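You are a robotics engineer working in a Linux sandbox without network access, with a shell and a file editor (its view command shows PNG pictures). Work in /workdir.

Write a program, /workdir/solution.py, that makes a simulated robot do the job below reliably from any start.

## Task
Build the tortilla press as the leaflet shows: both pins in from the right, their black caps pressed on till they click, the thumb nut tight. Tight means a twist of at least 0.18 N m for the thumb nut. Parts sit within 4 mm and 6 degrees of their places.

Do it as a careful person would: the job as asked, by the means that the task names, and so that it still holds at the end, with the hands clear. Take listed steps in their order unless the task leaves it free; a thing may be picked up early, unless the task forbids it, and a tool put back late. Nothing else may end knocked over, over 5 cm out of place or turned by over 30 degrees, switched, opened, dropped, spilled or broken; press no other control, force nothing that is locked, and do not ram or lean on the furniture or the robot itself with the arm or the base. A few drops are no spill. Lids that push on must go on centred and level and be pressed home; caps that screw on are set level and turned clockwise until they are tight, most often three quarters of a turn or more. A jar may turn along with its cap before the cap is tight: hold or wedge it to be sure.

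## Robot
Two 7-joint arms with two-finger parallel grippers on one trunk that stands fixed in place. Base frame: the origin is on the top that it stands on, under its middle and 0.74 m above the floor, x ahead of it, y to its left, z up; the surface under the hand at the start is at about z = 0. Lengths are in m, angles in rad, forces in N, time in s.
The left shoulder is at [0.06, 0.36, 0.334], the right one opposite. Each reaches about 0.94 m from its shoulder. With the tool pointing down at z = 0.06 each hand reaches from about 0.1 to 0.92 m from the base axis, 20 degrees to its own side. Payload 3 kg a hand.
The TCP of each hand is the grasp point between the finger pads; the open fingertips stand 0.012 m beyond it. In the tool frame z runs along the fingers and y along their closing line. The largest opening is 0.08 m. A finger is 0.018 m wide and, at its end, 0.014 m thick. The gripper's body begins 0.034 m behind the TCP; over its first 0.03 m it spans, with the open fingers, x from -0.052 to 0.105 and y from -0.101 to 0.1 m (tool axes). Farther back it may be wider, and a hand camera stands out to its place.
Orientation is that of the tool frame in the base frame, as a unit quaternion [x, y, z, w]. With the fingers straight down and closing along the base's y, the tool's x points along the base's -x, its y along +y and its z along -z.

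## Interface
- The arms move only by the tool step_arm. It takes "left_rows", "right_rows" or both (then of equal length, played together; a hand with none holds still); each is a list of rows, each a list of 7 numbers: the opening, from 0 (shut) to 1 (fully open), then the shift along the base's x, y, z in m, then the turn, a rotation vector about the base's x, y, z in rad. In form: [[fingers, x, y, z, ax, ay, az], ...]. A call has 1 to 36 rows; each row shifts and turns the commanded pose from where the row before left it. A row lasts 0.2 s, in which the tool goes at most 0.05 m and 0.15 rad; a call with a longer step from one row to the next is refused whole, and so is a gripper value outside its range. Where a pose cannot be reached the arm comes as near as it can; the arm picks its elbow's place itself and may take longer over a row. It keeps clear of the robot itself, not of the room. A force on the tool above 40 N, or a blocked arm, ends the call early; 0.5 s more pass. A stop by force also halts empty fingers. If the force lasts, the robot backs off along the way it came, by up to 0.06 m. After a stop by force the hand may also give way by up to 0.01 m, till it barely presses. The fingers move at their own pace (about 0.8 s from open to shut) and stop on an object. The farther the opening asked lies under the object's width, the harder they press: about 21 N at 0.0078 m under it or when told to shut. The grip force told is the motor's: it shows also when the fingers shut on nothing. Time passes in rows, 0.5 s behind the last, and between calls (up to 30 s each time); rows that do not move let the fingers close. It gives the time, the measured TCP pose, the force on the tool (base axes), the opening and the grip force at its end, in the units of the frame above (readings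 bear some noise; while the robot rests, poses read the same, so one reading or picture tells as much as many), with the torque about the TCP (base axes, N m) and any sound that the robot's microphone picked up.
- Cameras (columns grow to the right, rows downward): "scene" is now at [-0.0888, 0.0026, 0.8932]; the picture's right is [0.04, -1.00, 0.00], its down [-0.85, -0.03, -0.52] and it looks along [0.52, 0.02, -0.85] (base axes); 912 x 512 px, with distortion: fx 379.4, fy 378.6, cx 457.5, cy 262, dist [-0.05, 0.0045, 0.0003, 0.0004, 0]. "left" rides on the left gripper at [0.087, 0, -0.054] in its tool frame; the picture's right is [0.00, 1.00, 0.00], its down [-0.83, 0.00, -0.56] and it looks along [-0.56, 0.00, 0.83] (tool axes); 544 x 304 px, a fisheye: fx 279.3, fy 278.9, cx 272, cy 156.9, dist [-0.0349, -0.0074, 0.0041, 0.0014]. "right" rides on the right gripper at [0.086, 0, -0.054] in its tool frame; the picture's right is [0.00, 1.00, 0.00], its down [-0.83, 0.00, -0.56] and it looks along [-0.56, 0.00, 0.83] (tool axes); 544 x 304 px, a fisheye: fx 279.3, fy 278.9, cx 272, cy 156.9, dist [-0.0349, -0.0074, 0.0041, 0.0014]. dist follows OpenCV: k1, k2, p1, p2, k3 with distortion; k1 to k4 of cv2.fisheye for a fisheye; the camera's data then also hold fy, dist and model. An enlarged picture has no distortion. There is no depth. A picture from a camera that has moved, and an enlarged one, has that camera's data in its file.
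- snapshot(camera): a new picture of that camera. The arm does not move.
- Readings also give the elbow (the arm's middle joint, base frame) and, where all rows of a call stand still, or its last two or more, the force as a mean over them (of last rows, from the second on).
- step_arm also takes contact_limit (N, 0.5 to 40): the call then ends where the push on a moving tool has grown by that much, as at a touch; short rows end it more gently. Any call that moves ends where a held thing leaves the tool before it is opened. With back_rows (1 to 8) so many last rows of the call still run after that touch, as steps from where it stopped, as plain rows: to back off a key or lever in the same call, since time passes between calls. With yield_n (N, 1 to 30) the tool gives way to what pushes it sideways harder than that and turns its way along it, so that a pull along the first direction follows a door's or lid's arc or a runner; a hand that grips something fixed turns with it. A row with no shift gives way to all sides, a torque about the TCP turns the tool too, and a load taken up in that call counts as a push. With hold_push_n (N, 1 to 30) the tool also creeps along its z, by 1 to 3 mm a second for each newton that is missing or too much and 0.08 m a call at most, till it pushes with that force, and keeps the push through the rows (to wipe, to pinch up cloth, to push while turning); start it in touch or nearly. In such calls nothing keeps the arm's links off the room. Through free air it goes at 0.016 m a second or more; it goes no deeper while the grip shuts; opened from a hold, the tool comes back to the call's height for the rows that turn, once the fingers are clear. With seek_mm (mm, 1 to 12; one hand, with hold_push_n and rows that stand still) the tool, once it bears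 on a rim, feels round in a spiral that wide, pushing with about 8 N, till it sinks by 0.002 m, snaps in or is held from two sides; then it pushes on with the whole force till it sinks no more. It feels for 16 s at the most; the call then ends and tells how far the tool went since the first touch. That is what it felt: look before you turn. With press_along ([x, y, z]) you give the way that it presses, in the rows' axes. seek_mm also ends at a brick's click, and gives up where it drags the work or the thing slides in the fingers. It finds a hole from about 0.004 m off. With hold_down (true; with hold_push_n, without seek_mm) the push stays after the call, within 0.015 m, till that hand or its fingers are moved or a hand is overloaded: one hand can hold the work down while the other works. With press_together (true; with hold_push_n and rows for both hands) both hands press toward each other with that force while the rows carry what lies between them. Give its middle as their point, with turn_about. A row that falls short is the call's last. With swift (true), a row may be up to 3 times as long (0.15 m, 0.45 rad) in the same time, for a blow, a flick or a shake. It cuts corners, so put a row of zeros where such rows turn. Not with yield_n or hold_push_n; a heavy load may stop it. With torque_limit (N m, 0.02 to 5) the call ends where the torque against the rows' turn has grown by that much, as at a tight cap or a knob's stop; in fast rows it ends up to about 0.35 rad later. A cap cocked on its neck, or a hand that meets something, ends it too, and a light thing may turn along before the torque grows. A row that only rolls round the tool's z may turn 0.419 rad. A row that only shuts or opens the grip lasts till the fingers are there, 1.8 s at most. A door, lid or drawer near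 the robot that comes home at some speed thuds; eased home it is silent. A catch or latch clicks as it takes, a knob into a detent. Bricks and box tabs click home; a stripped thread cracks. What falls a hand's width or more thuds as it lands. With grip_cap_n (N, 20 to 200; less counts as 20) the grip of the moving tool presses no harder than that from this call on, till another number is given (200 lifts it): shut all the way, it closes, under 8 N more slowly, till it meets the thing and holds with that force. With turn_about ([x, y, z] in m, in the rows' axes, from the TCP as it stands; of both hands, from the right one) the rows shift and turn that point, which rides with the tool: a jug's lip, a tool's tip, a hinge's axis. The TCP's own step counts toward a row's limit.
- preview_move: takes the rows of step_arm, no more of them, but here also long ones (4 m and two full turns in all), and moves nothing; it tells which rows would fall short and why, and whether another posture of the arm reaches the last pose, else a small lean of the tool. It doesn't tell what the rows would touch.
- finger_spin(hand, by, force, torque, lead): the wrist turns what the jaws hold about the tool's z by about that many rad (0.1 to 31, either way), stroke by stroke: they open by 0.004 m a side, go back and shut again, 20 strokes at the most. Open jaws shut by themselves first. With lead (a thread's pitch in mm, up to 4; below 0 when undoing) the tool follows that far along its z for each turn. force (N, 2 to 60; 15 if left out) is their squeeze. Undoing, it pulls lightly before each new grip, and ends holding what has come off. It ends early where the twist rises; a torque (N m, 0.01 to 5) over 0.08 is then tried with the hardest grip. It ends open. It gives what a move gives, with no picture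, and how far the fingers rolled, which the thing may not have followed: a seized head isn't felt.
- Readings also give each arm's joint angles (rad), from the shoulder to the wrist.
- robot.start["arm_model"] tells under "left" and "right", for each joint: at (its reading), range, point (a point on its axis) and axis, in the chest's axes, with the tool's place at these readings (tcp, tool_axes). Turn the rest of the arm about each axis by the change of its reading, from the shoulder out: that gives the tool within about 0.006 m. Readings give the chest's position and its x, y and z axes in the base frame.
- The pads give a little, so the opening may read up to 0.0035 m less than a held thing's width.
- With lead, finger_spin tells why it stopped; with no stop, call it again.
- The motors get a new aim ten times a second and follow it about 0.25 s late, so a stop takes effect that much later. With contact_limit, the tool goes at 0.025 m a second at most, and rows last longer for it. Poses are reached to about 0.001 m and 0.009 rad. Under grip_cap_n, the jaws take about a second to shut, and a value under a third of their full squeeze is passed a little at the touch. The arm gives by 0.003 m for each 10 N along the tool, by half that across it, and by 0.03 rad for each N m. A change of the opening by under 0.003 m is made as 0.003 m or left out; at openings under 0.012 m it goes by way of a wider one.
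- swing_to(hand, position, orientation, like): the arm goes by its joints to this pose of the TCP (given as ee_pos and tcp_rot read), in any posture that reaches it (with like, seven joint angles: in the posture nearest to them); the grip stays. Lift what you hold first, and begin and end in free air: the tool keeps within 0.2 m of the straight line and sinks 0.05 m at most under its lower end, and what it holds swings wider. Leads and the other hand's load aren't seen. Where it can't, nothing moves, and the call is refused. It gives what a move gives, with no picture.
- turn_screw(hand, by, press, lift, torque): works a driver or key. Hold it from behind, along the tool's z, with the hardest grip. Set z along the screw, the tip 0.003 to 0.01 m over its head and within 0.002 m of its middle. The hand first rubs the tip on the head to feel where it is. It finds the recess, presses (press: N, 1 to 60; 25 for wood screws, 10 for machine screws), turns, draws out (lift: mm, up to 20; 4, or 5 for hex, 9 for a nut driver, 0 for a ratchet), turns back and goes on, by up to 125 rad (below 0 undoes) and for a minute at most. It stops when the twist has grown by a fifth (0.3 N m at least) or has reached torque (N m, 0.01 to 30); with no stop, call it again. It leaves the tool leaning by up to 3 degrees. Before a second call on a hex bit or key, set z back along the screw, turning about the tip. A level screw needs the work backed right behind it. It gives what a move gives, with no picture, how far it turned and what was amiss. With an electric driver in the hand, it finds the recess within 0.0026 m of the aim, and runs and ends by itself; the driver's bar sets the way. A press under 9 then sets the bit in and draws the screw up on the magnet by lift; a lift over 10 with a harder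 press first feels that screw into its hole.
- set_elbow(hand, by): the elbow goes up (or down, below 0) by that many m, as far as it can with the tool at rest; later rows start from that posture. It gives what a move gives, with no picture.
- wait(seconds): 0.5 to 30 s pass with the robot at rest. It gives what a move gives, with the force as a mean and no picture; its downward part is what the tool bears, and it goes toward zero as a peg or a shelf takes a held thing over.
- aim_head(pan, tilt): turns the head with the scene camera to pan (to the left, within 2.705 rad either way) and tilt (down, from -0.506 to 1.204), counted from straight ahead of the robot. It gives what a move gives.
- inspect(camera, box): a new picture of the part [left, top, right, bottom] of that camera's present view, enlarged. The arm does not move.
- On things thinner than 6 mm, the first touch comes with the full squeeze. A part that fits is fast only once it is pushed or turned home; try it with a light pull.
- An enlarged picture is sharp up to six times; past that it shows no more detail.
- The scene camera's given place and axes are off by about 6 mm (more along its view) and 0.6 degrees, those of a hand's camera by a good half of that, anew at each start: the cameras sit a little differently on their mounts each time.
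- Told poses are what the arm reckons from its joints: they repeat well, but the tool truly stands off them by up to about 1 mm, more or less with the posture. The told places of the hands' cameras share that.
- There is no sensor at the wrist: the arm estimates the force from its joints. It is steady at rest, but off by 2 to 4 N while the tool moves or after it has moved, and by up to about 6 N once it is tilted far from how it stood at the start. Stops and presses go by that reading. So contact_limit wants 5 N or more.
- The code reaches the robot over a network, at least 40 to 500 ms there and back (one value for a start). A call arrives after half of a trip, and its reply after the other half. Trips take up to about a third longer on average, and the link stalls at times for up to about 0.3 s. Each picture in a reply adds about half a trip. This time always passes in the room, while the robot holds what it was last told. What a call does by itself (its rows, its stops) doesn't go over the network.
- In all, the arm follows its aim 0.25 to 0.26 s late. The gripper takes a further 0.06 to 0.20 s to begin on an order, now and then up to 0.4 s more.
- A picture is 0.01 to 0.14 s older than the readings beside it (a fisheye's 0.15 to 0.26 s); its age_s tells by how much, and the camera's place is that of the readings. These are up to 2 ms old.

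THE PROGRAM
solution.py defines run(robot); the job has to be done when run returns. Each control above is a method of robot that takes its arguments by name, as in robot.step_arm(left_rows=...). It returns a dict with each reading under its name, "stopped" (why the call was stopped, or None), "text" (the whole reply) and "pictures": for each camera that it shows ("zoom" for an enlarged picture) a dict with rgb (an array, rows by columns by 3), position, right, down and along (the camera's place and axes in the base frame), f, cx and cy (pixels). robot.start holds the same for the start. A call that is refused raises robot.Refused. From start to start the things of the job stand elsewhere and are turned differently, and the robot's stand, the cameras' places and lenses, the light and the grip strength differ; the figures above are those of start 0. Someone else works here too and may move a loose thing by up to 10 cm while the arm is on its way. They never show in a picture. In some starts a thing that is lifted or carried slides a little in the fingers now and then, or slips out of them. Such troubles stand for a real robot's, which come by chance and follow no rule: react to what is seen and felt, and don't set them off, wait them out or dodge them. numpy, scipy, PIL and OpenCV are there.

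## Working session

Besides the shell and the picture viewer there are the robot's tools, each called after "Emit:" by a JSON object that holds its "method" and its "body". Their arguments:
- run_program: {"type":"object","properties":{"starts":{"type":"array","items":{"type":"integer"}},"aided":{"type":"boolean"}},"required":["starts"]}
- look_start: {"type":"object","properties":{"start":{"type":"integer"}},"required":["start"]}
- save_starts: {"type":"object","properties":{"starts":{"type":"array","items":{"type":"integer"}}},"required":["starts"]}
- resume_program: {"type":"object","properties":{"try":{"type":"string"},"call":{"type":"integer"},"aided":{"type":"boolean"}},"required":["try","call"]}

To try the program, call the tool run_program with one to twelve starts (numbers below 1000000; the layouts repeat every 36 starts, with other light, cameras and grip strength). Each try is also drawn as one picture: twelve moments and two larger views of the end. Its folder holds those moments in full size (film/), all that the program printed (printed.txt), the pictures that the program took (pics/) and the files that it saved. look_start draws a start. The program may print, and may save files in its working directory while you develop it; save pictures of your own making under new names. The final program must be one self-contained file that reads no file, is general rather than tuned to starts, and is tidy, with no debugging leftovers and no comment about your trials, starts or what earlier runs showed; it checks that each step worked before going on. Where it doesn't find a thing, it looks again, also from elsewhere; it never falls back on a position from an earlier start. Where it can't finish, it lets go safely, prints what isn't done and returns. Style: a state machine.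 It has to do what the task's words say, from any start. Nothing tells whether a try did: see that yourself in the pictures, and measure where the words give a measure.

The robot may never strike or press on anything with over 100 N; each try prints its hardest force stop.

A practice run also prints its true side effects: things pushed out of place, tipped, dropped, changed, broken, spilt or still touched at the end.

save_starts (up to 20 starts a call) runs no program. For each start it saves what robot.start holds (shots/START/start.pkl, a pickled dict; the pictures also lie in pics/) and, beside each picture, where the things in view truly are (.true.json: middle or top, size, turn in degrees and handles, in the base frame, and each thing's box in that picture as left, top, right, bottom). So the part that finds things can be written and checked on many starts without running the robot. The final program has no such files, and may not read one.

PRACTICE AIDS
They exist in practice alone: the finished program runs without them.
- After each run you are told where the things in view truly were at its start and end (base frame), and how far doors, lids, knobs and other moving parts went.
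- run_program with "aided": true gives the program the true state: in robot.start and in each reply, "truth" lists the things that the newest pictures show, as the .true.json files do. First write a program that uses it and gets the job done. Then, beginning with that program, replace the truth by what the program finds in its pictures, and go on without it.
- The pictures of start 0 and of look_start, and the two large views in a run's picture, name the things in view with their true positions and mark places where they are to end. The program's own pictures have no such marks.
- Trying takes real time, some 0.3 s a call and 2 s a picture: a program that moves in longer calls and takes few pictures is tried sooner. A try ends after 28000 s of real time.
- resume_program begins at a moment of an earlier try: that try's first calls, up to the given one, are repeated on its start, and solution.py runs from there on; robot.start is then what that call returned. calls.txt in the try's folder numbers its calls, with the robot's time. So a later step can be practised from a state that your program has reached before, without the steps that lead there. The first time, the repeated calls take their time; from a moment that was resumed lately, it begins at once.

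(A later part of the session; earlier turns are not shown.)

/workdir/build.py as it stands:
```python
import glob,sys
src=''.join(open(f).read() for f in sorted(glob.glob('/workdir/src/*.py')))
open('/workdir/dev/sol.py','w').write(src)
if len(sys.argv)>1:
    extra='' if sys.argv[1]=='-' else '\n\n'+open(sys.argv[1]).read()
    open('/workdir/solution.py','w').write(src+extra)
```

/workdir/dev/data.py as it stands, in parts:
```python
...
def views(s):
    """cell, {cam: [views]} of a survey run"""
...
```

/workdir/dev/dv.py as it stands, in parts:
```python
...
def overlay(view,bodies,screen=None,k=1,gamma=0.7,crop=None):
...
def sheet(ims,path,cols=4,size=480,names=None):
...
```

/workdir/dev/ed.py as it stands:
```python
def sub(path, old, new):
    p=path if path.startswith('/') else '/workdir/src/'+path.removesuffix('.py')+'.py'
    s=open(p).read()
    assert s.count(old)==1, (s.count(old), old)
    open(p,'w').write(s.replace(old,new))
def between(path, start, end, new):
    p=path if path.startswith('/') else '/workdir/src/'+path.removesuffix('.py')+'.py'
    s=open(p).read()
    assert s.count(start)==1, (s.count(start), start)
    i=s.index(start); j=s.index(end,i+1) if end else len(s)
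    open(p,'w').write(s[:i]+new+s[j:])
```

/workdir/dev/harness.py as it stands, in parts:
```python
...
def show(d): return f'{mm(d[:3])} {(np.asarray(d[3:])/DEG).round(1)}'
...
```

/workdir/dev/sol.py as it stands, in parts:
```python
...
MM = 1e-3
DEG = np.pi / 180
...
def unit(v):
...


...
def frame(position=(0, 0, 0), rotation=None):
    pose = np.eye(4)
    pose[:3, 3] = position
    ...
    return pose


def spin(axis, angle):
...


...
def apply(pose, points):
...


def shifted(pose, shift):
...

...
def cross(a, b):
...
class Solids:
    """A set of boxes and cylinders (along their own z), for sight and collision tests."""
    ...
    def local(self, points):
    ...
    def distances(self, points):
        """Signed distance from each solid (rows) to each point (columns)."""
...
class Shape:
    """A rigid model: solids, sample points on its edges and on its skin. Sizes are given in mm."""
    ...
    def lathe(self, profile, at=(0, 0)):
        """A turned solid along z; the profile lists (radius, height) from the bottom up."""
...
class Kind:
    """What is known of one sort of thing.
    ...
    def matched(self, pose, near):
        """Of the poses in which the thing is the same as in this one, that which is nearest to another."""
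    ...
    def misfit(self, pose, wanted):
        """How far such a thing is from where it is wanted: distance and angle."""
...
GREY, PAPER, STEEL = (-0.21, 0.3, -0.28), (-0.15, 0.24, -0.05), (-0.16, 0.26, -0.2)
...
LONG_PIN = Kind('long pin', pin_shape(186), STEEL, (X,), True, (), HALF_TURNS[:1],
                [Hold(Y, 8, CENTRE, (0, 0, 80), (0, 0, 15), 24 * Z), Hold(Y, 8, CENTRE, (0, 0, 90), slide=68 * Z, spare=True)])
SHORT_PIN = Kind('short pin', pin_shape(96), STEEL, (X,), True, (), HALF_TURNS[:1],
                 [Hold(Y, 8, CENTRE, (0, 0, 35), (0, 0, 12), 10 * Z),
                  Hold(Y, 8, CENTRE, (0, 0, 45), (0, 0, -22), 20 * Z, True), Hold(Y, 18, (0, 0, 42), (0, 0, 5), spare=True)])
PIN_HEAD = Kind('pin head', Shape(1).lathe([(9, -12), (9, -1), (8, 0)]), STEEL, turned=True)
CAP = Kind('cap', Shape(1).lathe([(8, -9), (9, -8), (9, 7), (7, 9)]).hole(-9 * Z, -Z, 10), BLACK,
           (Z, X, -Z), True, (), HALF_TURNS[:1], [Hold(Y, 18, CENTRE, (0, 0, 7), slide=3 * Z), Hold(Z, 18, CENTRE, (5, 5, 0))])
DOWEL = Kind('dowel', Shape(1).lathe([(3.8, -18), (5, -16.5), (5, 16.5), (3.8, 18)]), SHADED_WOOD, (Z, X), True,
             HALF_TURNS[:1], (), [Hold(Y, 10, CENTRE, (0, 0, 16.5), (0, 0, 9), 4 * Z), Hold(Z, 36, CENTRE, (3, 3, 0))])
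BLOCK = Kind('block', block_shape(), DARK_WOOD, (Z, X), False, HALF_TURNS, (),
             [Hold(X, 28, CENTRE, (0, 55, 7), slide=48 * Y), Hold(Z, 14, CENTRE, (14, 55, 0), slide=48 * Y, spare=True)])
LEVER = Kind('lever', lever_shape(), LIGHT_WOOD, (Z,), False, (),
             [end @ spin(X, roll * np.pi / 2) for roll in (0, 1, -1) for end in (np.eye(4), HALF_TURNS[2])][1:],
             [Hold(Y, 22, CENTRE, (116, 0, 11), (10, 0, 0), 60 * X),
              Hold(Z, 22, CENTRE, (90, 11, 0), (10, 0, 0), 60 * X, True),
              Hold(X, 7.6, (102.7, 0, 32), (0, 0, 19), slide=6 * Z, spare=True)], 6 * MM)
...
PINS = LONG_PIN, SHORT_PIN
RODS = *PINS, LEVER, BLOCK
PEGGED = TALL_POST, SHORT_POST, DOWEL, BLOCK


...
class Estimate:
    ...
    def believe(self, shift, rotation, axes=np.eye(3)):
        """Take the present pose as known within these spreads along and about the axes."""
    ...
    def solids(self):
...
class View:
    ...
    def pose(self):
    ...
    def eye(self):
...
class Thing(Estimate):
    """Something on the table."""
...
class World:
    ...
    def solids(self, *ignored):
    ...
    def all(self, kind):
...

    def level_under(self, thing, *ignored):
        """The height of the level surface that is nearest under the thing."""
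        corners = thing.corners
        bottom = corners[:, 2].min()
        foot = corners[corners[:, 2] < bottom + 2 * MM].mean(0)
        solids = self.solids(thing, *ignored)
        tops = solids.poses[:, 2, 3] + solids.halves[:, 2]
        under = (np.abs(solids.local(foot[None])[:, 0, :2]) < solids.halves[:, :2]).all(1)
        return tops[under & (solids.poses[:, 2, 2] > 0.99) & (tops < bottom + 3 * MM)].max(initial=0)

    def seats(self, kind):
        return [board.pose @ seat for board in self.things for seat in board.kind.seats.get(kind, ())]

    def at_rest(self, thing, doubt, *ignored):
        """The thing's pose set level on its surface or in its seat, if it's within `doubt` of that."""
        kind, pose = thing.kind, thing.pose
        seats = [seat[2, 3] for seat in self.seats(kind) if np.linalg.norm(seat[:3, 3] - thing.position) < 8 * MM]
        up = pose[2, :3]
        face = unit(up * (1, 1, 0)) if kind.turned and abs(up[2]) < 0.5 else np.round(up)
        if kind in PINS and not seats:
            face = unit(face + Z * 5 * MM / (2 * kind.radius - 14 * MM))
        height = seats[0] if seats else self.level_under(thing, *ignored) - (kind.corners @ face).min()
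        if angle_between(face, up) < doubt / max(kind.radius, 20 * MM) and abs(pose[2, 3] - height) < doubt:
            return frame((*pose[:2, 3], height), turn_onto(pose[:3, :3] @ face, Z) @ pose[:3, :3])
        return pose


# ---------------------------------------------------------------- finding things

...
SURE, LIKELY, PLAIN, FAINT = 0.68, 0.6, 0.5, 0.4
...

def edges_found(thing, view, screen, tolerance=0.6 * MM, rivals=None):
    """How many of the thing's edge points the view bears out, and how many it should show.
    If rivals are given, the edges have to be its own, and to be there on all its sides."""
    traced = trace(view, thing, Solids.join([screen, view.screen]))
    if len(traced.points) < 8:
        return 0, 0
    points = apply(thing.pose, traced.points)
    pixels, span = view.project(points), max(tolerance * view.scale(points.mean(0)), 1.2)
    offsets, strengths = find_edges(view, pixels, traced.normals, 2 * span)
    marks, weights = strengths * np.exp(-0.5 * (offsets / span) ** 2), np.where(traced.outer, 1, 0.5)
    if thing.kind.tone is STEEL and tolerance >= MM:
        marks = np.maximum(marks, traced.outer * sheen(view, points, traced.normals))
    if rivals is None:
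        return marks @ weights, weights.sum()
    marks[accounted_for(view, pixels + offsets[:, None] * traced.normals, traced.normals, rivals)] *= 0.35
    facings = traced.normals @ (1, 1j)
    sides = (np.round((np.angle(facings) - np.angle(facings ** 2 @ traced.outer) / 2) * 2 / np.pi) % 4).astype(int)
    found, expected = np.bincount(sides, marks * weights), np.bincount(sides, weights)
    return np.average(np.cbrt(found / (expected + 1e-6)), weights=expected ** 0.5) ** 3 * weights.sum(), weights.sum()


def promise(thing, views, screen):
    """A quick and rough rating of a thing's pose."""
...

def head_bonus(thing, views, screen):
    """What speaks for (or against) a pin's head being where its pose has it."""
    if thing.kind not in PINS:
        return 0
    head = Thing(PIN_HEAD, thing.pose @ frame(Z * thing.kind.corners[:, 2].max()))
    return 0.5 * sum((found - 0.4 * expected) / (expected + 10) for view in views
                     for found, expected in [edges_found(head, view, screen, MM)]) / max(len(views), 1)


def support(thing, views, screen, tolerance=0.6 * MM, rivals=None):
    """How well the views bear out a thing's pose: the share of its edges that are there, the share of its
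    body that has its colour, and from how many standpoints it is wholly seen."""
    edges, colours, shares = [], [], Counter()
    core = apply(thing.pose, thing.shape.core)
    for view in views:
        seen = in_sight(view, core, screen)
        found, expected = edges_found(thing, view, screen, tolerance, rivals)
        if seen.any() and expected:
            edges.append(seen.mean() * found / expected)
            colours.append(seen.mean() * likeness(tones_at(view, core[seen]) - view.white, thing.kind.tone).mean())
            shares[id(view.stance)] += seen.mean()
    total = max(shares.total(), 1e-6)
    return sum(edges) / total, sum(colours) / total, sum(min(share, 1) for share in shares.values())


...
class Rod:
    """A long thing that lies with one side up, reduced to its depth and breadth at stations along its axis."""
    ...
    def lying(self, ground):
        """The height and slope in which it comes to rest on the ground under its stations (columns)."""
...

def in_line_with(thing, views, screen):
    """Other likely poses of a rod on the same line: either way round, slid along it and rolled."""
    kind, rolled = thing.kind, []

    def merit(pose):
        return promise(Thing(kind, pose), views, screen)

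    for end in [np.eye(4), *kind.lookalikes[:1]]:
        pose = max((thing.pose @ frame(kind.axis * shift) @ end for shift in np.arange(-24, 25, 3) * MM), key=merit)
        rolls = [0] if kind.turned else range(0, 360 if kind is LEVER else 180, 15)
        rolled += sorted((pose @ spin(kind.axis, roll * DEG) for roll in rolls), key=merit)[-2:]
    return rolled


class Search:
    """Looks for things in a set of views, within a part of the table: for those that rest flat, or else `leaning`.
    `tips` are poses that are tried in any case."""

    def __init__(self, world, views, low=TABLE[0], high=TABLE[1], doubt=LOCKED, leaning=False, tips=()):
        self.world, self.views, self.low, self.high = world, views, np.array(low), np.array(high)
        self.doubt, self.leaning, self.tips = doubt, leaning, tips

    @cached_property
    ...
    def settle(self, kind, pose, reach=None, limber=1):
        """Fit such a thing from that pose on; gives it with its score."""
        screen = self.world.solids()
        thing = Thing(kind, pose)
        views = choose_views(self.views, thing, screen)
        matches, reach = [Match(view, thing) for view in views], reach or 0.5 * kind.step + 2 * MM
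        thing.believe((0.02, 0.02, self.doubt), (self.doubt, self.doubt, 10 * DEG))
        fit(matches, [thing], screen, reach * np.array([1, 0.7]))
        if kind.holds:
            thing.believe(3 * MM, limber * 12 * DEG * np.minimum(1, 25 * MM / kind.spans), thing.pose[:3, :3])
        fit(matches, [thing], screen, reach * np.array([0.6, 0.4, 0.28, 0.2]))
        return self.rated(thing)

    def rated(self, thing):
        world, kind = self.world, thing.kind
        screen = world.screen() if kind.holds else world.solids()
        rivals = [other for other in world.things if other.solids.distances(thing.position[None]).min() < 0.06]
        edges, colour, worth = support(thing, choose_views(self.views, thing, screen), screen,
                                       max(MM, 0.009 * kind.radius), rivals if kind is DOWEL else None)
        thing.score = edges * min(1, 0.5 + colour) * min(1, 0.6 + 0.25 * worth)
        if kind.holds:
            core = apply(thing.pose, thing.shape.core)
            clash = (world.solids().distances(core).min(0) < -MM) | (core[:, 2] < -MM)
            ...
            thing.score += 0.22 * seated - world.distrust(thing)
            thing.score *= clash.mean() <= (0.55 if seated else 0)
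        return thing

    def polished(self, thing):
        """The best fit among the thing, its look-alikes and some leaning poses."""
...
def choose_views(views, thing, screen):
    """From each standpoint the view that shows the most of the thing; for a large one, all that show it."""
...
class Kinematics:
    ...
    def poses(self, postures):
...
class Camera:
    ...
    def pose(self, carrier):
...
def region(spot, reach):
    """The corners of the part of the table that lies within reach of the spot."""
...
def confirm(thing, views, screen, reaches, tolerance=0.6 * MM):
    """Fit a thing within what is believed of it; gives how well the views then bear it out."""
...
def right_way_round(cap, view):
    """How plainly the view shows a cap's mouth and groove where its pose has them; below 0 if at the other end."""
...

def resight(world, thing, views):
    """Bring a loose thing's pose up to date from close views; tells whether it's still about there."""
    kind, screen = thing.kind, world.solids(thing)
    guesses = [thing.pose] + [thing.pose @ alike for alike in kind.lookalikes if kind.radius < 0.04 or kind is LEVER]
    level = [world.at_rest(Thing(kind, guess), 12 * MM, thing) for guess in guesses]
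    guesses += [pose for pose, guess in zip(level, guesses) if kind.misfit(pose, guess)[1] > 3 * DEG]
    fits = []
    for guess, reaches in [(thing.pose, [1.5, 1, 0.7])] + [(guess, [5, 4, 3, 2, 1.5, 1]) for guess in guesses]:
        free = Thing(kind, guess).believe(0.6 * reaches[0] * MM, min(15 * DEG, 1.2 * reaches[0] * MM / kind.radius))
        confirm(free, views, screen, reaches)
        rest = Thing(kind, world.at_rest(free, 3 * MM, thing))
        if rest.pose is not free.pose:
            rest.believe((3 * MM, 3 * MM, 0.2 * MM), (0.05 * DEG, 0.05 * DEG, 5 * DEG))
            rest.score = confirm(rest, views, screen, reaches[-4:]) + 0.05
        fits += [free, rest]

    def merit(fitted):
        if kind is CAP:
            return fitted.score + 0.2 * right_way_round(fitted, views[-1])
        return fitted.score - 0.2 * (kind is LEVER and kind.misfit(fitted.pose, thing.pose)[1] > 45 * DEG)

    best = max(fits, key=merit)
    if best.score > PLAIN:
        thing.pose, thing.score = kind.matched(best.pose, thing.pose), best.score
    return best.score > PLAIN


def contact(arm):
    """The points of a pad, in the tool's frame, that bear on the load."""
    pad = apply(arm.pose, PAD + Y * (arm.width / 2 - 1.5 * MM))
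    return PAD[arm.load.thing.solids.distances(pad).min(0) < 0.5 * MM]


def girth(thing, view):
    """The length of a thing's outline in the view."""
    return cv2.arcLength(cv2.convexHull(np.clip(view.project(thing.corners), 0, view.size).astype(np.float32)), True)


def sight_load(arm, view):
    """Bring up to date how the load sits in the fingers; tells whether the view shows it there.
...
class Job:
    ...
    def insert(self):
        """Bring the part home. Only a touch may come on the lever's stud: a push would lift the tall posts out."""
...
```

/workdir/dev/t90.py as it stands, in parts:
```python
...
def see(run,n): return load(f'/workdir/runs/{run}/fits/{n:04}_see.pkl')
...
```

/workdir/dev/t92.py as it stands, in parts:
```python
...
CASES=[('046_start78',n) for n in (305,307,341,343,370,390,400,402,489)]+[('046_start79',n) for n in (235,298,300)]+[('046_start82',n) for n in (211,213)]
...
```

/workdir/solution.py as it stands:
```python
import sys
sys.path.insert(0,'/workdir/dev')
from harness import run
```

```bash
cd /workdir/dev; cat > /tmp/e.py <<'E'
import sys; sys.path.insert(0,'/workdir/dev')
from ed import *
sub('40_find',"""        return promise(Thing(kind, pose), views, screen)
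""","""        return promise(Thing(kind, pose), views, screen) + head_bonus(Thing(kind, pose), views, screen)
""")
sub('40_find',"""        edges, colour, worth = support(thing, choose_views(self.views, thing, screen), screen,
                                       max(MM, 0.009 * kind.radius), rivals if kind is DOWEL else None)
        thing.score = edges * min(1, 0.5 + colour) * min(1, 0.6 + 0.25 * worth)
""","""        views = choose_views(self.views, thing, screen)
        edges, colour, worth = support(thing, views, screen, max(MM, 0.009 * kind.radius), rivals if kind is DOWEL else None)
        thing.score = edges * min(1, 0.5 + colour) * min(1, 0.6 + 0.25 * worth) + head_bonus(thing, views, screen)
""")
between('85_sight','def resight(','def contact(','''def resight(world, thing, views):
    """Bring a loose thing's pose up to date from close views; tells whether it's still about there."""
    kind, screen, wide = thing.kind, world.solids(thing), [5, 4, 3, 2, 1.5, 1]

    def fitted(guess, reaches):
        free, reach = Thing(kind, guess), reaches[0] * MM
        free.believe(0.6 * reach, np.minimum(15 * DEG, 1.2 * reach / kind.spans), guess[:3, :3])
        confirm(free, views, screen, reaches)
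        rest = Thing(kind, world.at_rest(free, 3 * MM, thing))
        if rest.pose is free.pose:
            return [free]
        rest.believe((3 * MM, 3 * MM, 0.2 * MM), (0.05 * DEG, 0.05 * DEG, 5 * DEG))
        rest.score = confirm(rest, views, screen, reaches[-4:]) + 0.05
        return [free, rest]

    def merit(option):
        if kind is CAP:
            return option.score + 0.2 * right_way_round(option, views[-1])
        if kind in PINS:
            return (option.score + support(option, views, screen, MM)[0]) / 2 + head_bonus(option, views, screen)
        return option.score - 0.2 * (kind is LEVER and kind.misfit(option.pose, thing.pose)[1] > 45 * DEG)

    guesses = [thing.pose] + [thing.pose @ alike for alike in kind.lookalikes if kind.radius < 0.04 or kind is LEVER]
    level = [world.at_rest(Thing(kind, guess), 12 * MM, thing) for guess in guesses]
    guesses += [pose for pose, guess in zip(level, guesses) if kind.misfit(pose, guess)[1] > 3 * DEG]
    if kind in PINS:
        guesses += [shifted(thing.pose, unit(np.cross(Z, thing.pose[:3, 2])) * aside * MM) for aside in (-9, -4, 4, 9)]
    fits = fitted(thing.pose, [1.5, 1, 0.7]) + [option for guess in guesses for option in fitted(guess, wide)]
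    best = max(fits, key=merit)
    if kind in RODS and merit(best) < 0.8:
        others = [option for guess in in_line_with(best, views, screen) for option in fitted(guess, wide[2:])]
        best = max([best, *others], key=lambda option: merit(option) + 0.04 * (option is best))
    score = merit(best) if kind in PINS else best.score
    if score > PLAIN:
        thing.pose, thing.score = kind.matched(best.pose, thing.pose), score
    return score > PLAIN


''')
E
python3 /tmp/e.py; cd ..; python3 build.py; cd dev; python3 t92.py;  (python3 t91.py 0 1 2 3 4 9 > /tmp/o1 2>&1 & python3 t91.py 5 6 14 15 11 > /tmp/o2 2>&1; wait; cat /tmp/o1 /tmp/o2 | cut -c1-200)
```

```text
78 305 1 3.4 px/mm True 0.93 [621.3 289.1  22. ] -> [620.3 288.6  22.1] [0. 1. 0.] 0.6s
78 307 2 4.1 px/mm True 0.90 [620.3 288.6  22.1] -> [620.4 288.6  22. ] [-0.  1.  0.] 0.8s
78 341 1 3.1 px/mm True 0.70 [606.5 247.6  12.8] -> [606.1 247.9  12.6] [-0.02  1.    0.03] 1.1s
78 343 2 3.4 px/mm True 0.69 [606.1 247.6  15. ] -> [606.1 247.8  12.6] [-0.02  1.    0.03] 2.0s
78 370 1 3.7 px/mm True 0.74 [584.4 206.9  11.1] -> [583.6 207.7  12.6] [-0.    1.    0.03] 0.7s
78 390 1 3.7 px/mm True 0.78 [ 429.5 -224.8   14.1] -> [ 430.6 -219.6   12.5] [1.   0.01 0.03] 0.8s
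78 400 1 3.6 px/mm True 0.75 [ 417.3 -220.6   15.2] -> [ 428.5 -220.1   12.5] [1.   0.02 0.03] 0.7s
78 402 2 4.1 px/mm True 0.72 [ 417.7 -220.4   14.9] -> [ 436.3 -219.9   18.1] [1.   0.02 0.02] 1.5s
78 489 1 3.7 px/mm True 0.73 [583.8 203.9  11.4] -> [584.6 208.9   9.4] [-0.01 -0.99  0.11] 0.7s
79 235 1 3.6 px/mm True 0.73 [587.2 209.    9.3] -> [587.4 209.9   7.6] [ 0.    1.   -0.04] 0.7s
79 298 1 4.1 px/mm True 0.94 [ 469.6 -168.2   21.7] -> [ 469.5 -167.7   22.5] [0.97 0.18 0.16] 0.3s
79 300 2 4.3 px/mm True 0.93 [ 468.7 -167.8   22.7] -> [ 468.7 -167.9   23.3] [0.97 0.18 0.15] 0.7s
82 211 1 3.3 px/mm True 0.75 [613.3 202.5  10.6] -> [612.6 202.7  11.3] [0.26 0.96 0.05] 0.8s
82 213 2 3.5 px/mm True 0.83 [612.6 202.7  11.4] -> [612.5 202.6  12.4] [0.26 0.96 0.03] 1.1s
0 78 320 long pin resight (True, 0.7, [606.0, 248.0, 13.0]) 2s | near (0.73, [606.6, 247.5, 13.4], [-0.01, 1.0, 0.02], [1.0, 0.03, 0.02]) 2s truth (606, 247.5, 12.5)
1 78 366 long pin resight (True, 0.75, [586.0, 207.0, 13.0]) 2s | near (0.75, [583.2, 206.6, 15.4], [0.01, 1.0, 0.0], [0.97, 0.25, 0.0]) 2s truth (583.6, 206.6, 9)
2 78 396 long pin resight (True, 0.72, [429.0, -220.0, 16.0]) 1s | near (0.66, [429.3, -220.3, 13.4], [1.0, 0.02, 0.04], [-0.3, -0.95, 0.04]) 10s truth (429, -220.4, 12.5)
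3 78 444 long pin resight False 1s | near (0.55, [584.1, 201.1, 10.4], [-0.0, 1.0, 0.01], [-0.15, -0.99, 0.01]) 10s truth None
4 79 231 long pin resight (True, 0.66, [588.0, 208.0, 16.0]) 1s | near (0.73, [587.3, 209.0, 9.7], [-0.01, 1.0, 0.03], [0.71, 0.7, 0.03]) 9s truth (587.4, 207.5, 9)
9 81 327 block resight False 0s | near (0.77, [401.2, 252.8, 30.7], [-0.77, 0.44, 0.46], [-0.02, 0.46, 0.89]) 5s truth (404, 251.6, 34)
5 79 253 long pin resight (True, 0.54, [466.0, -164.0, 30.0]) 1s | near (0.68, [472.3, -165.6, 18.6], [0.97, 0.17, 0.15], [0.87, 0.48, 0.15]) 7s truth (468.5, -167.8, 22.2)
6 79 324 long pin resight False 1s | near False 10s truth (584, 193, 27)
14 82 207 long pin resight False 1s | near (0.71, [612.1, 202.5, 16.1], [0.27, 0.96, -0.0], [0.97, 0.25, -0.0]) 1s truth None
15 74 310 long pin resight False 1s | near False 5s truth (585, 176, 25)
11 82 417 lever resight False 1s | near (0.67, [546.8, 101.9, 62.9], [0.46, -0.8, 0.38], [0.38, 0.26, -0.89]) 11s truth None
```

```bash
cd /workdir/dev; cat > /tmp/e.py <<'E'
import sys; sys.path.insert(0,'/workdir/dev')
from ed import *
between('35_world','    def level_under(','    def seats(','''    def levels_under(self, points, *ignored):
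        """For each point the height of the level surface that is nearest under it."""
        solids = self.solids(*ignored)
        tops = (solids.poses[:, 2, 3] + solids.halves[:, 2])[:, None]
        under = (np.abs(solids.local(points)[..., :2]) < solids.halves[:, None, :2]).all(2)
        return (tops * (under & (solids.poses[:, 2:3, 2] > 0.99) & (tops < points[:, 2] + 3 * MM))).max(0, initial=0)

    def level_under(self, thing):
        corners = thing.corners
        return self.levels_under(corners[corners[:, 2] < corners[:, 2].min() + 2 * MM].mean(0)[None], thing)[0]

''')
sub('35_world',"""        if kind in PINS and not seats:
            face = unit(face + Z * 5 * MM / (2 * kind.radius - 14 * MM))
        height = seats[0] if seats else self.level_under(thing, *ignored) - (kind.corners @ face).min()
""","""        height = seats[0] if seats else self.level_under(thing, *ignored) - (kind.corners @ face).min()
        if kind in PINS and not seats and abs(up[2]) < 0.5:
            rod, doubt = Rod(kind, X), 2.5 * doubt
            ground = self.levels_under(apply(pose, rod.stations[:, None] * Z), thing, *ignored)
            (height,), (slope,) = rod.lying(ground[None])
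            face = unit(face + slope * Z)
""")
sub('35_world',"def level_under(self, thing):","def level_under(self, thing, *ignored):")
sub('35_world',".mean(0)[None], thing)[0]",".mean(0)[None], thing, *ignored)[0]")
sub('35_world',"""        corners = thing.corners
        return self.levels_under(corners[corners[:, 2] < corners[:, 2].min() + 2 * MM].mean(0)[None], thing, *ignored)[0]
""","""        foot = thing.corners[thing.corners[:, 2] < thing.corners[:, 2].min() + 2 * MM].mean(0)
        return self.levels_under(foot[None], thing, *ignored)[0]
""")
sub('85_sight',"rest.score = confirm(rest, views, screen, reaches[-4:]) + 0.05","rest.score = confirm(rest, views, screen, reaches[-4:]) + (0.12 if kind in PINS else 0.05)")
E
python3 /tmp/e.py; cd ..; python3 build.py; cd dev; python3 t92.py; cat > t95.py <<'E'
from t91 import *
for i in map(int,sys.argv[1:]):
    run,n,truth,_=CASES[i]; world,thing,views=see(run,n); kind=thing.kind
    s=Search(world,views,*region(thing.position,0.05+0.4*kind.radius),leaning=True); s.wanted=[kind]
    ims=[]
    for p in s.guesses(kind)[:8]:
        t=s.settle(kind,p); q=s.polished(t); core=apply(q.pose,q.shape.core)
        print(i,mm(p[:3,3]),p[:3,2].round(2),'->',mm(t.position),'%.2f'%t.score,'->',mm(q.position),q.pose[:3,2].round(2),'%.2f'%q.score,np.round(support(q,views,world.screen(),MM),2),(world.solids().distances(core).min(0)<-MM).sum())
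        if not ims: ims=[overlay(v,[q],Solids()) for v in views]
    dv.sheet(ims,f'/workdir/v/a.png',2,544)
E
python3 t95.py 6 15
```

```text
78 305 1 3.4 px/mm True 0.96 [621.3 289.1  22. ] -> [620.3 288.6  22.1] [0. 1. 0.] 0.4s
78 307 2 4.1 px/mm True 0.93 [620.3 288.6  22.1] -> [620.4 288.6  22. ] [-0.  1.  0.] 0.6s
78 341 1 3.1 px/mm True 0.73 [606.5 247.6  12.8] -> [606.1 247.9  12.4] [-0.02  1.    0.03] 1.0s
78 343 2 3.4 px/mm True 0.72 [606.1 247.6  15. ] -> [606.1 247.8  12.5] [-0.02  1.    0.03] 2.0s
78 370 1 3.6 px/mm True 0.77 [584.4 206.9  11.1] -> [583.6 205.6  11.8] [-0.    1.    0.04] 0.9s
78 390 1 3.7 px/mm True 0.82 [ 429.5 -224.8   14.1] -> [ 430.7 -219.6   12.4] [1.   0.01 0.03] 0.5s
78 400 1 3.6 px/mm True 0.79 [ 417.3 -220.6   15.2] -> [ 428.2 -220.1   12.4] [1.   0.02 0.03] 1.0s
78 402 2 3.8 px/mm True 0.82 [ 417.7 -220.4   14.9] -> [ 428.1 -220.1   12.4] [1.   0.02 0.03] 1.3s
78 489 1 3.7 px/mm True 0.73 [583.8 203.9  11.4] -> [584.6 208.9   9.4] [-0.01 -0.99  0.11] 0.5s
79 235 1 3.6 px/mm True 0.82 [587.2 209.    9.3] -> [587.4 206.6  11.7] [0.   1.   0.04] 0.3s
79 298 1 4.1 px/mm True 1.01 [ 469.6 -168.2   21.7] -> [ 470.6 -167.5   23.1] [0.97 0.18 0.15] 0.4s
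79 300 2 4.3 px/mm True 0.99 [ 468.7 -167.8   22.7] -> [ 470.3 -167.6   23.3] [0.97 0.18 0.15] 0.8s
82 211 1 3.3 px/mm True 0.80 [613.3 202.5  10.6] -> [612.5 202.7  11.7] [0.26 0.96 0.04] 0.4s
82 213 2 3.5 px/mm True 0.86 [612.6 202.7  11.4] -> [612.5 202.6  11.7] [0.26 0.96 0.04] 0.8s
6 [583.6 203.3  25.3] [-0.    0.99 -0.14] -> [584.9 204.2  26.2] 0.51 -> [584.8 204.4  26.2] [-0.02  0.99 -0.15] 0.50 [0.55 0.77 2.  ] 0
6 [583.5 203.6  25.1] [-0.    0.99 -0.15] -> [584.8 204.3  26.1] 0.51 -> [584.8 204.4  26.2] [-0.02  0.99 -0.15] 0.50 [0.55 0.77 2.  ] 0
6 [584.1 206.1  25.9] [-0.    0.99 -0.17] -> [584.8 204.4  26.1] 0.51 -> [584.8 204.3  26.2] [-0.02  0.99 -0.15] 0.51 [0.56 0.76 2.  ] 0
6 [583.8 178.6  29.5] [-0.   -0.99  0.11] -> [585.6 178.7  30.5] 0.00 -> [585.8 178.4  30.7] [ 0.01 -0.99  0.13] 0.00 [0.64 0.9  1.35] 13
6 [583.8 178.7  28.6] [ 0.01 -0.99  0.14] -> [585.7 178.8  30.6] 0.00 -> [585.7 196.9  28.2] [-0.01  0.99 -0.13] 0.68 [0.61 0.84 2.  ] 0
6 [584.2 188.2  28.7] [-0.  -1.   0.1] -> [584.6 187.6  27.9] 0.00 -> [585.5 197.   28.1] [-0.01  0.99 -0.13] 0.68 [0.61 0.85 2.  ] 0
6 [583.6 190.1  27.5] [ 0.01 -0.99  0.11] -> [584.7 189.   27.8] 0.00 -> [584.6 188.9  27.8] [-0.01 -0.99  0.11] 0.00 [0.58 0.82 1.5 ] 10
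6 [584.4 211.2  26.8] [ 0.    0.99 -0.11] -> [585.4 211.8  26.6] 0.45 -> [585.7 196.8  28.2] [-0.01  0.99 -0.13] 0.68 [0.6  0.84 2.  ] 0
15 [561.1 116.5  32.4] [-0.37 -0.93  0.06] -> [563.7 121.8  34.4] 0.00 -> [565.  125.4  34.1] [-0.36 -0.92  0.12] 0.00 [0.6  0.81 0.9 ] 21
15 [571.2 126.9  40.3] [-0.28 -0.93  0.21] -> [571.3 129.   39.2] 0.00 -> [571.4 129.5  38.9] [-0.3  -0.93  0.21] 0.00 [0.45 0.44 1.58] 6
15 [549.6  88.6  30.7] [-0.38 -0.93 -0.01] -> [552.6  89.6  33.3] 0.00 -> [552.8  90.5  33.9] [-0.35 -0.94  0.05] 0.00 [0.59 0.79 0.75] 24
15 [544.5 112.2  75. ] [ 0.45  0.46 -0.77] -> [543.6 110.9  75.2] 0.00 -> [532.8 100.4  93.3] [-0.45 -0.45  0.77] 0.30 [0.38 0.33 2.  ] 0
15 [478.4 116.2  54. ] [ 0.9  -0.4   0.19] -> [476.7 116.3  54.3] 0.19 -> [457.1 125.1  50.1] [-0.9   0.41 -0.14] 0.28 [0.53 0.03 1.8 ] 0
15 [477.5 118.7  50.6] [-0.82  0.48 -0.32] -> [475.7 119.9  49.7] 0.23 -> [468.4 123.5  45.5] [-0.82  0.46 -0.33] 0.24 [0.45 0.22 2.  ] 0
15 [481.3 115.5  50.1] [ 0.93 -0.36 -0.11] -> [479.7 115.8  50.2] 0.00 -> [479.5 115.8  50.4] [ 0.93 -0.35 -0.1 ] 0.00 [0.57 0.   1.42] 1
15 [480.8 115.3  52.2] [-0.91  0.41 -0.07] -> [481.3 113.9  54.3] 0.00 -> [481.2 113.6  55.4] [-0.92  0.38 -0.04] 0.00 [0.61 0.02 1.67] 6
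```

View /workdir/v/a.png

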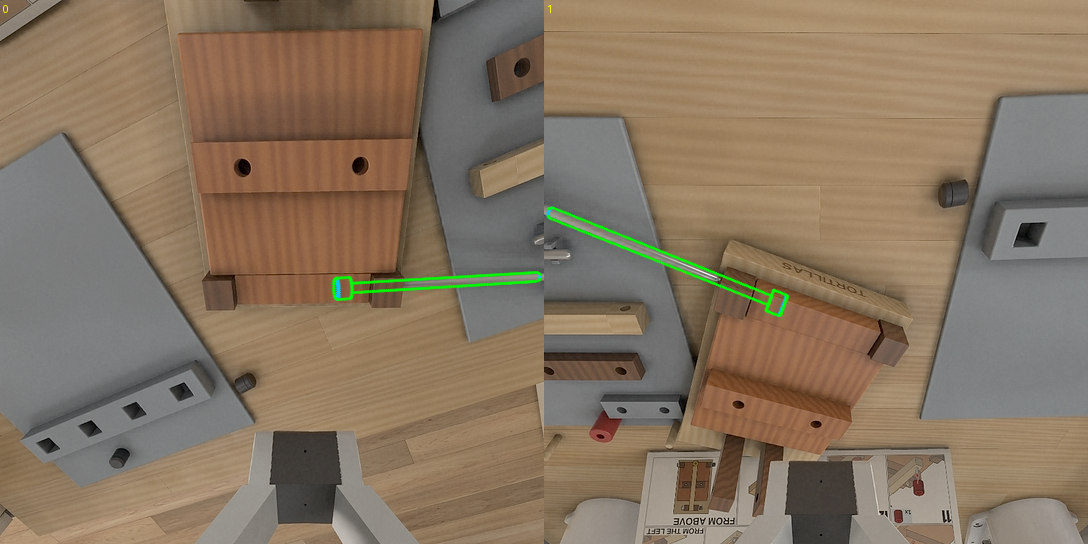

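```bash
cd /workdir/dev; cat > /tmp/e.py <<'E'
import sys; sys.path.insert(0,'/workdir/dev')
from ed import *
between('40_find','def in_line_with(','class Search:','''def in_line_with(thing, views, screen):
    """Other likely poses of a rod on the same line: either way round, slid along it and rolled."""
    kind, poses = thing.kind, []

    def merit(pose):
        other = Thing(kind, pose)
        return promise(other, views, screen) + head_bonus(other, views, screen) - clash(other, screen)

    for end in [np.eye(4), *kind.lookalikes[:1]]:
        best = sorted((thing.pose @ frame(kind.axis * shift) @ end for shift in np.arange(-30, 31, 3) * MM), key=merit)
        if not kind.turned:
            rolls = np.arange(0, 360 / np.sqrt(len(kind.twins)), 15) * DEG
            best = sorted((best[-1] @ spin(kind.axis, roll) for roll in rolls), key=merit)
        poses += best[-3:]
    return poses


''')
sub('40_find','''def head_bonus(''','''def clash(thing, solids):
    """The share of the thing's body that would be inside the solids or the table."""
    core = apply(thing.pose, thing.shape.core)
    return ((solids.distances(core).min(0, initial=0) < -MM) | (core[:, 2] < -MM)).mean()


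def head_bonus(''')
sub('40_find',"""            core = apply(thing.pose, thing.shape.core)
            clash = (world.solids().distances(core).min(0) < -MM) | (core[:, 2] < -MM)
""","")
sub('40_find',"thing.score *= clash.mean() <= (0.55 if seated else 0)","thing.score *= clash(thing, world.solids()) <= (0.55 if seated else 0)")
E
python3 /tmp/e.py; cd ..; python3 build.py; cd dev; (python3 t91.py 0 1 2 3 4 9 7 8 > /tmp/o1 2>&1 & python3 t91.py 5 6 14 11 10 12 13 16 > /tmp/o2 2>&1; wait; cat /tmp/o1 /tmp/o2 | cut -c1-200)
```

```text
0 78 320 long pin resight (True, 0.73, [606.0, 248.0, 12.0]) 2s | near (0.73, [606.6, 247.5, 13.4], [-0.01, 1.0, 0.02], [1.0, 0.03, 0.02]) 1s truth (606, 247.5, 12.5)
1 78 366 long pin resight (True, 0.8, [586.0, 207.0, 12.0]) 2s | near (0.75, [583.2, 206.6, 15.4], [0.01, 1.0, 0.0], [0.97, 0.25, 0.0]) 1s truth (583.6, 206.6, 9)
2 78 396 long pin resight (True, 0.78, [430.0, -220.0, 12.0]) 2s | near (0.66, [429.3, -220.3, 13.4], [1.0, 0.02, 0.04], [-0.3, -0.95, 0.04]) 8s truth (429, -220.4, 12.5)
3 78 444 long pin resight (True, 0.59, [586.0, 204.0, 10.0]) 2s | near (0.56, [583.9, 203.4, 11.6], [0.0, -1.0, -0.01], [0.95, -0.3, -0.01]) 11s truth None
4 79 231 long pin resight (True, 0.71, [588.0, 208.0, 12.0]) 2s | near (0.73, [587.3, 209.0, 9.7], [-0.01, 1.0, 0.03], [0.71, 0.7, 0.03]) 11s truth (587.4, 207.5, 9)
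9 81 327 block resight False 0s | near (0.77, [401.2, 252.8, 30.7], [-0.77, 0.44, 0.46], [-0.02, 0.46, 0.89]) 5s truth (404, 251.6, 34)
7 80 363 block resight False 0s | near (0.86, [529.8, 135.2, 11.1], [-1.0, 0.01, 0.0], [0.28, 0.0, 0.96]) 1s truth (530, 135, 11)
8 80 377 block resight False 0s | near (0.84, [543.5, 129.4, 9.9], [1.0, -0.02, -0.0], [-0.23, -0.0, 0.97]) 4s truth (544, 129, 10)
5 79 253 long pin resight (True, 0.71, [468.0, -166.0, 23.0]) 2s | near (0.68, [472.3, -165.6, 18.6], [0.97, 0.17, 0.15], [0.87, 0.48, 0.15]) 5s truth (468.5, -167.8, 22.2)
6 79 324 long pin resight False 1s | near (0.68, [585.6, 196.9, 28.2], [-0.01, 0.99, -0.13], [0.96, -0.24, -0.13]) 6s truth (584, 193, 27)
14 82 207 long pin resight False 1s | near (0.71, [612.1, 202.5, 16.1], [0.27, 0.96, -0.0], [0.97, 0.25, -0.0]) 1s truth None
11 82 417 lever resight False 1s | near (0.67, [546.8, 101.9, 62.9], [0.46, -0.8, 0.38], [0.38, 0.26, -0.89]) 8s truth None
10 81 369 lever resight False 1s | near (0.74, [487.0, 173.5, 18.2], [0.97, 0.24, 0.0], [0.0, -1.0, -0.01]) 2s truth (487, 173.5, 18)
12 85 441 block resight False 0s | near (0.83, [540.1, 174.3, 21.4], [-0.08, -1.0, -0.0], [0.84, -0.0, -0.54]) 5s truth None
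13 85 496 block resight (True, 0.79, [540.0, 174.0, 21.0]) 0s | near (0.72, [540.2, 174.1, 21.2], [-0.08, -1.0, 0.0], [-0.83, 0.0, 0.56]) 1s truth (540, 178, 21)
16 76 397 lever resight False 1s | near (0.74, [489.6, 46.5, 99.2], [-0.98, -0.21, 0.0], [0.0, -0.01, -1.0]) 7s truth None
```

```bash
cd /workdir/dev; cat > /tmp/e.py <<'E'
import sys; sys.path.insert(0,'/workdir/dev')
from ed import *
sub('20_parts',"""PIN_HEAD = Kind('pin head', Shape(1).lathe([(9, -12), (9, -1), (8, 0)]), STEEL, turned=True)
""","")
sub('20_parts',"""RODS = *PINS, LEVER, BLOCK
""","""RODS = *PINS, LEVER, BLOCK
HEADS = {LONG_PIN: 80.5 * MM, SHORT_PIN: 35.5 * MM, LEVER: 13 * MM}
""")
sub('40_find',"if thing.kind.tone is STEEL and tolerance >= MM:","if thing.kind in PINS and tolerance >= MM:")
sub('40_find',"tolerance=0.6 * MM, rivals=None):\n    \"\"\"How many of the thing's edge points the view bears out, and how many it should show.",
"tolerance=0.6 * MM, rivals=None, above=-1.0):\n    \"\"\"How many of the thing's edge points, `above` an own height, the view bears out, and how many it should show.")
sub('40_find',"""    marks, weights = strengths * np.exp(-0.5 * (offsets / span) ** 2), np.where(traced.outer, 1, 0.5)
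""","""    marks = strengths * np.exp(-0.5 * (offsets / span) ** 2)
    weights = np.where(traced.outer, 1, 0.5) * (traced.points[:, 2] > above)
""")
between('40_find','def head_bonus(','def support(','''def head_bonus(thing, views, screen):
    """What speaks for (or against) a pin's head or the lever's stud being where the thing's pose has it."""
    counts = [edges_found(thing, view, screen, MM, above=HEADS[thing.kind]) for view in views if thing.kind in HEADS]
    return sum(0.5 * (found - 0.4 * expected) / (expected + 10) / len(counts) for found, expected in counts)


''')
sub('85_sight',"""        return option.score - 0.2 * (kind is LEVER and kind.misfit(option.pose, thing.pose)[1] > 45 * DEG)
""","""        turned_over = kind is LEVER and kind.misfit(option.pose, thing.pose)[1] > 45 * DEG
        return option.score + head_bonus(option, views, screen) - 0.2 * turned_over
""")
E
python3 /tmp/e.py; cd ..; python3 build.py; cd dev; python3 t94.py | cut -c1-100; (python3 t91.py 0 2 3 5 6 > /tmp/o1 2>&1 & sleep 5; python3 t91.py 11 10 16 > /tmp/o2 2>&1; wait; cat /tmp/o1 /tmp/o2 | cut -c1-200); python3 t95.py 11 | head -5
```

```text
78 343 right 0.1 flip -0.02 slid [-0.06, -0.06, -0.04, -0.05, -0.05, 0.04] aside [-0.03, -0.02, 0.02
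78 402 right 0.0 flip -0.02 slid [0.0, 0.0, 0.0, 0.0, 0.0, 0.0] aside [0.0, 0.0, 0.0, 0.0, 0.0, 0.0]
79 300 right 0.18 flip 0.0 slid [0.11, 0.09, 0.13, 0.12, 0.06, 0.05] aside [-0.01, -0.0, 0.03, 0.02,
82 213 right 0.1 flip 0.0 slid [-0.08, -0.1, -0.08, -0.08, -0.06, 0.0] aside [-0.05, -0.03, 0.03, 0.
78 320 right 0.08 flip -0.06 slid [0.02, -0.0, -0.01, 0.02, -0.02, -0.02] aside [-0.07, 0.03, 0.05, 
78 396 right 0.08 flip -0.03 slid [0.0, 0.01, 0.02, 0.0, -0.05, -0.05] aside [-0.07, 0.03, 0.05, 0.0
78 307 right 0.13 flip 0.01 slid [0.05, 0.04, 0.05, 0.05, 0.0, 0.0] aside [-0.03, -0.02, 0.01, 0.03,
0 78 320 long pin resight (True, 0.73, [606.0, 248.0, 12.0]) 4s | near (0.73, [606.6, 247.5, 13.4], [-0.01, 1.0, 0.02], [1.0, 0.03, 0.02]) 2s truth (606, 247.5, 12.5)
2 78 396 long pin resight (True, 0.77, [430.0, -220.0, 12.0]) 2s | near (0.66, [429.3, -220.3, 13.4], [1.0, 0.02, 0.04], [-0.3, -0.95, 0.04]) 10s truth (429, -220.4, 12.5)
3 78 444 long pin resight (True, 0.6, [586.0, 204.0, 10.0]) 2s | near (0.57, [583.9, 203.4, 11.6], [0.0, -1.0, -0.01], [0.95, -0.3, -0.01]) 8s truth None
5 79 253 long pin resight (True, 0.71, [468.0, -166.0, 23.0]) 2s | near (0.73, [468.6, -166.1, 23.7], [0.97, 0.17, 0.14], [0.42, 0.89, 0.14]) 5s truth (468.5, -167.8, 22.2)
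6 79 324 long pin resight False 1s | near (0.66, [585.6, 196.8, 28.2], [-0.01, 0.99, -0.13], [0.98, 0.17, -0.13]) 6s truth (584, 193, 27)
11 82 417 lever resight False 3s | near (0.69, [547.3, 101.7, 62.3], [-0.46, 0.8, -0.38], [-0.38, 0.2, 0.9]) 9s truth None
10 81 369 lever resight False 1s | near (0.83, [487.0, 173.5, 18.2], [0.97, 0.24, 0.0], [0.0, -1.0, -0.01]) 3s truth (487, 173.5, 18)
16 76 397 lever resight False 1s | near (0.78, [489.8, 46.6, 99.2], [0.98, 0.21, -0.0], [-0.0, -1.0, -0.01]) 6s truth None
11 [544.9 105.8  59.6] [0.04 0.46 0.89] -> [545.9 105.2  59.7] 0.42 -> [546.9 101.9  62.7] [-0.07 -0.46 -0.88] 0.62 [0.66 0.89 2.  ] 0
11 [544.7 106.3  59.6] [0.02 0.44 0.9 ] -> [545.9 105.9  58.6] 0.29 -> [547.3 101.8  62.3] [0.   0.43 0.9 ] 0.70 [0.65 0.86 2.  ] 0
11 [549.4  97.9  64. ] [0.03 0.45 0.89] -> [548.4  99.2  63.9] 0.58 -> [547.3 101.7  62.3] [0.01 0.43 0.9 ] 0.69 [0.65 0.86 2.  ] 0
11 [549.4  97.4  64. ] [0.04 0.44 0.9 ] -> [549.6  97.9  63.9] 0.19 -> [547.3 101.7  62.3] [0.01 0.43 0.9 ] 0.69 [0.65 0.86 2.  ] 0
11 [538.2 116.3  54.5] [-0.05  0.43  0.9 ] -> [539.1 116.7  54.5] 0.19 -> [547.3 101.7  62.3] [0.   0.43 0.9 ] 0.69 [0.65 0.86 2.  ] 0
```

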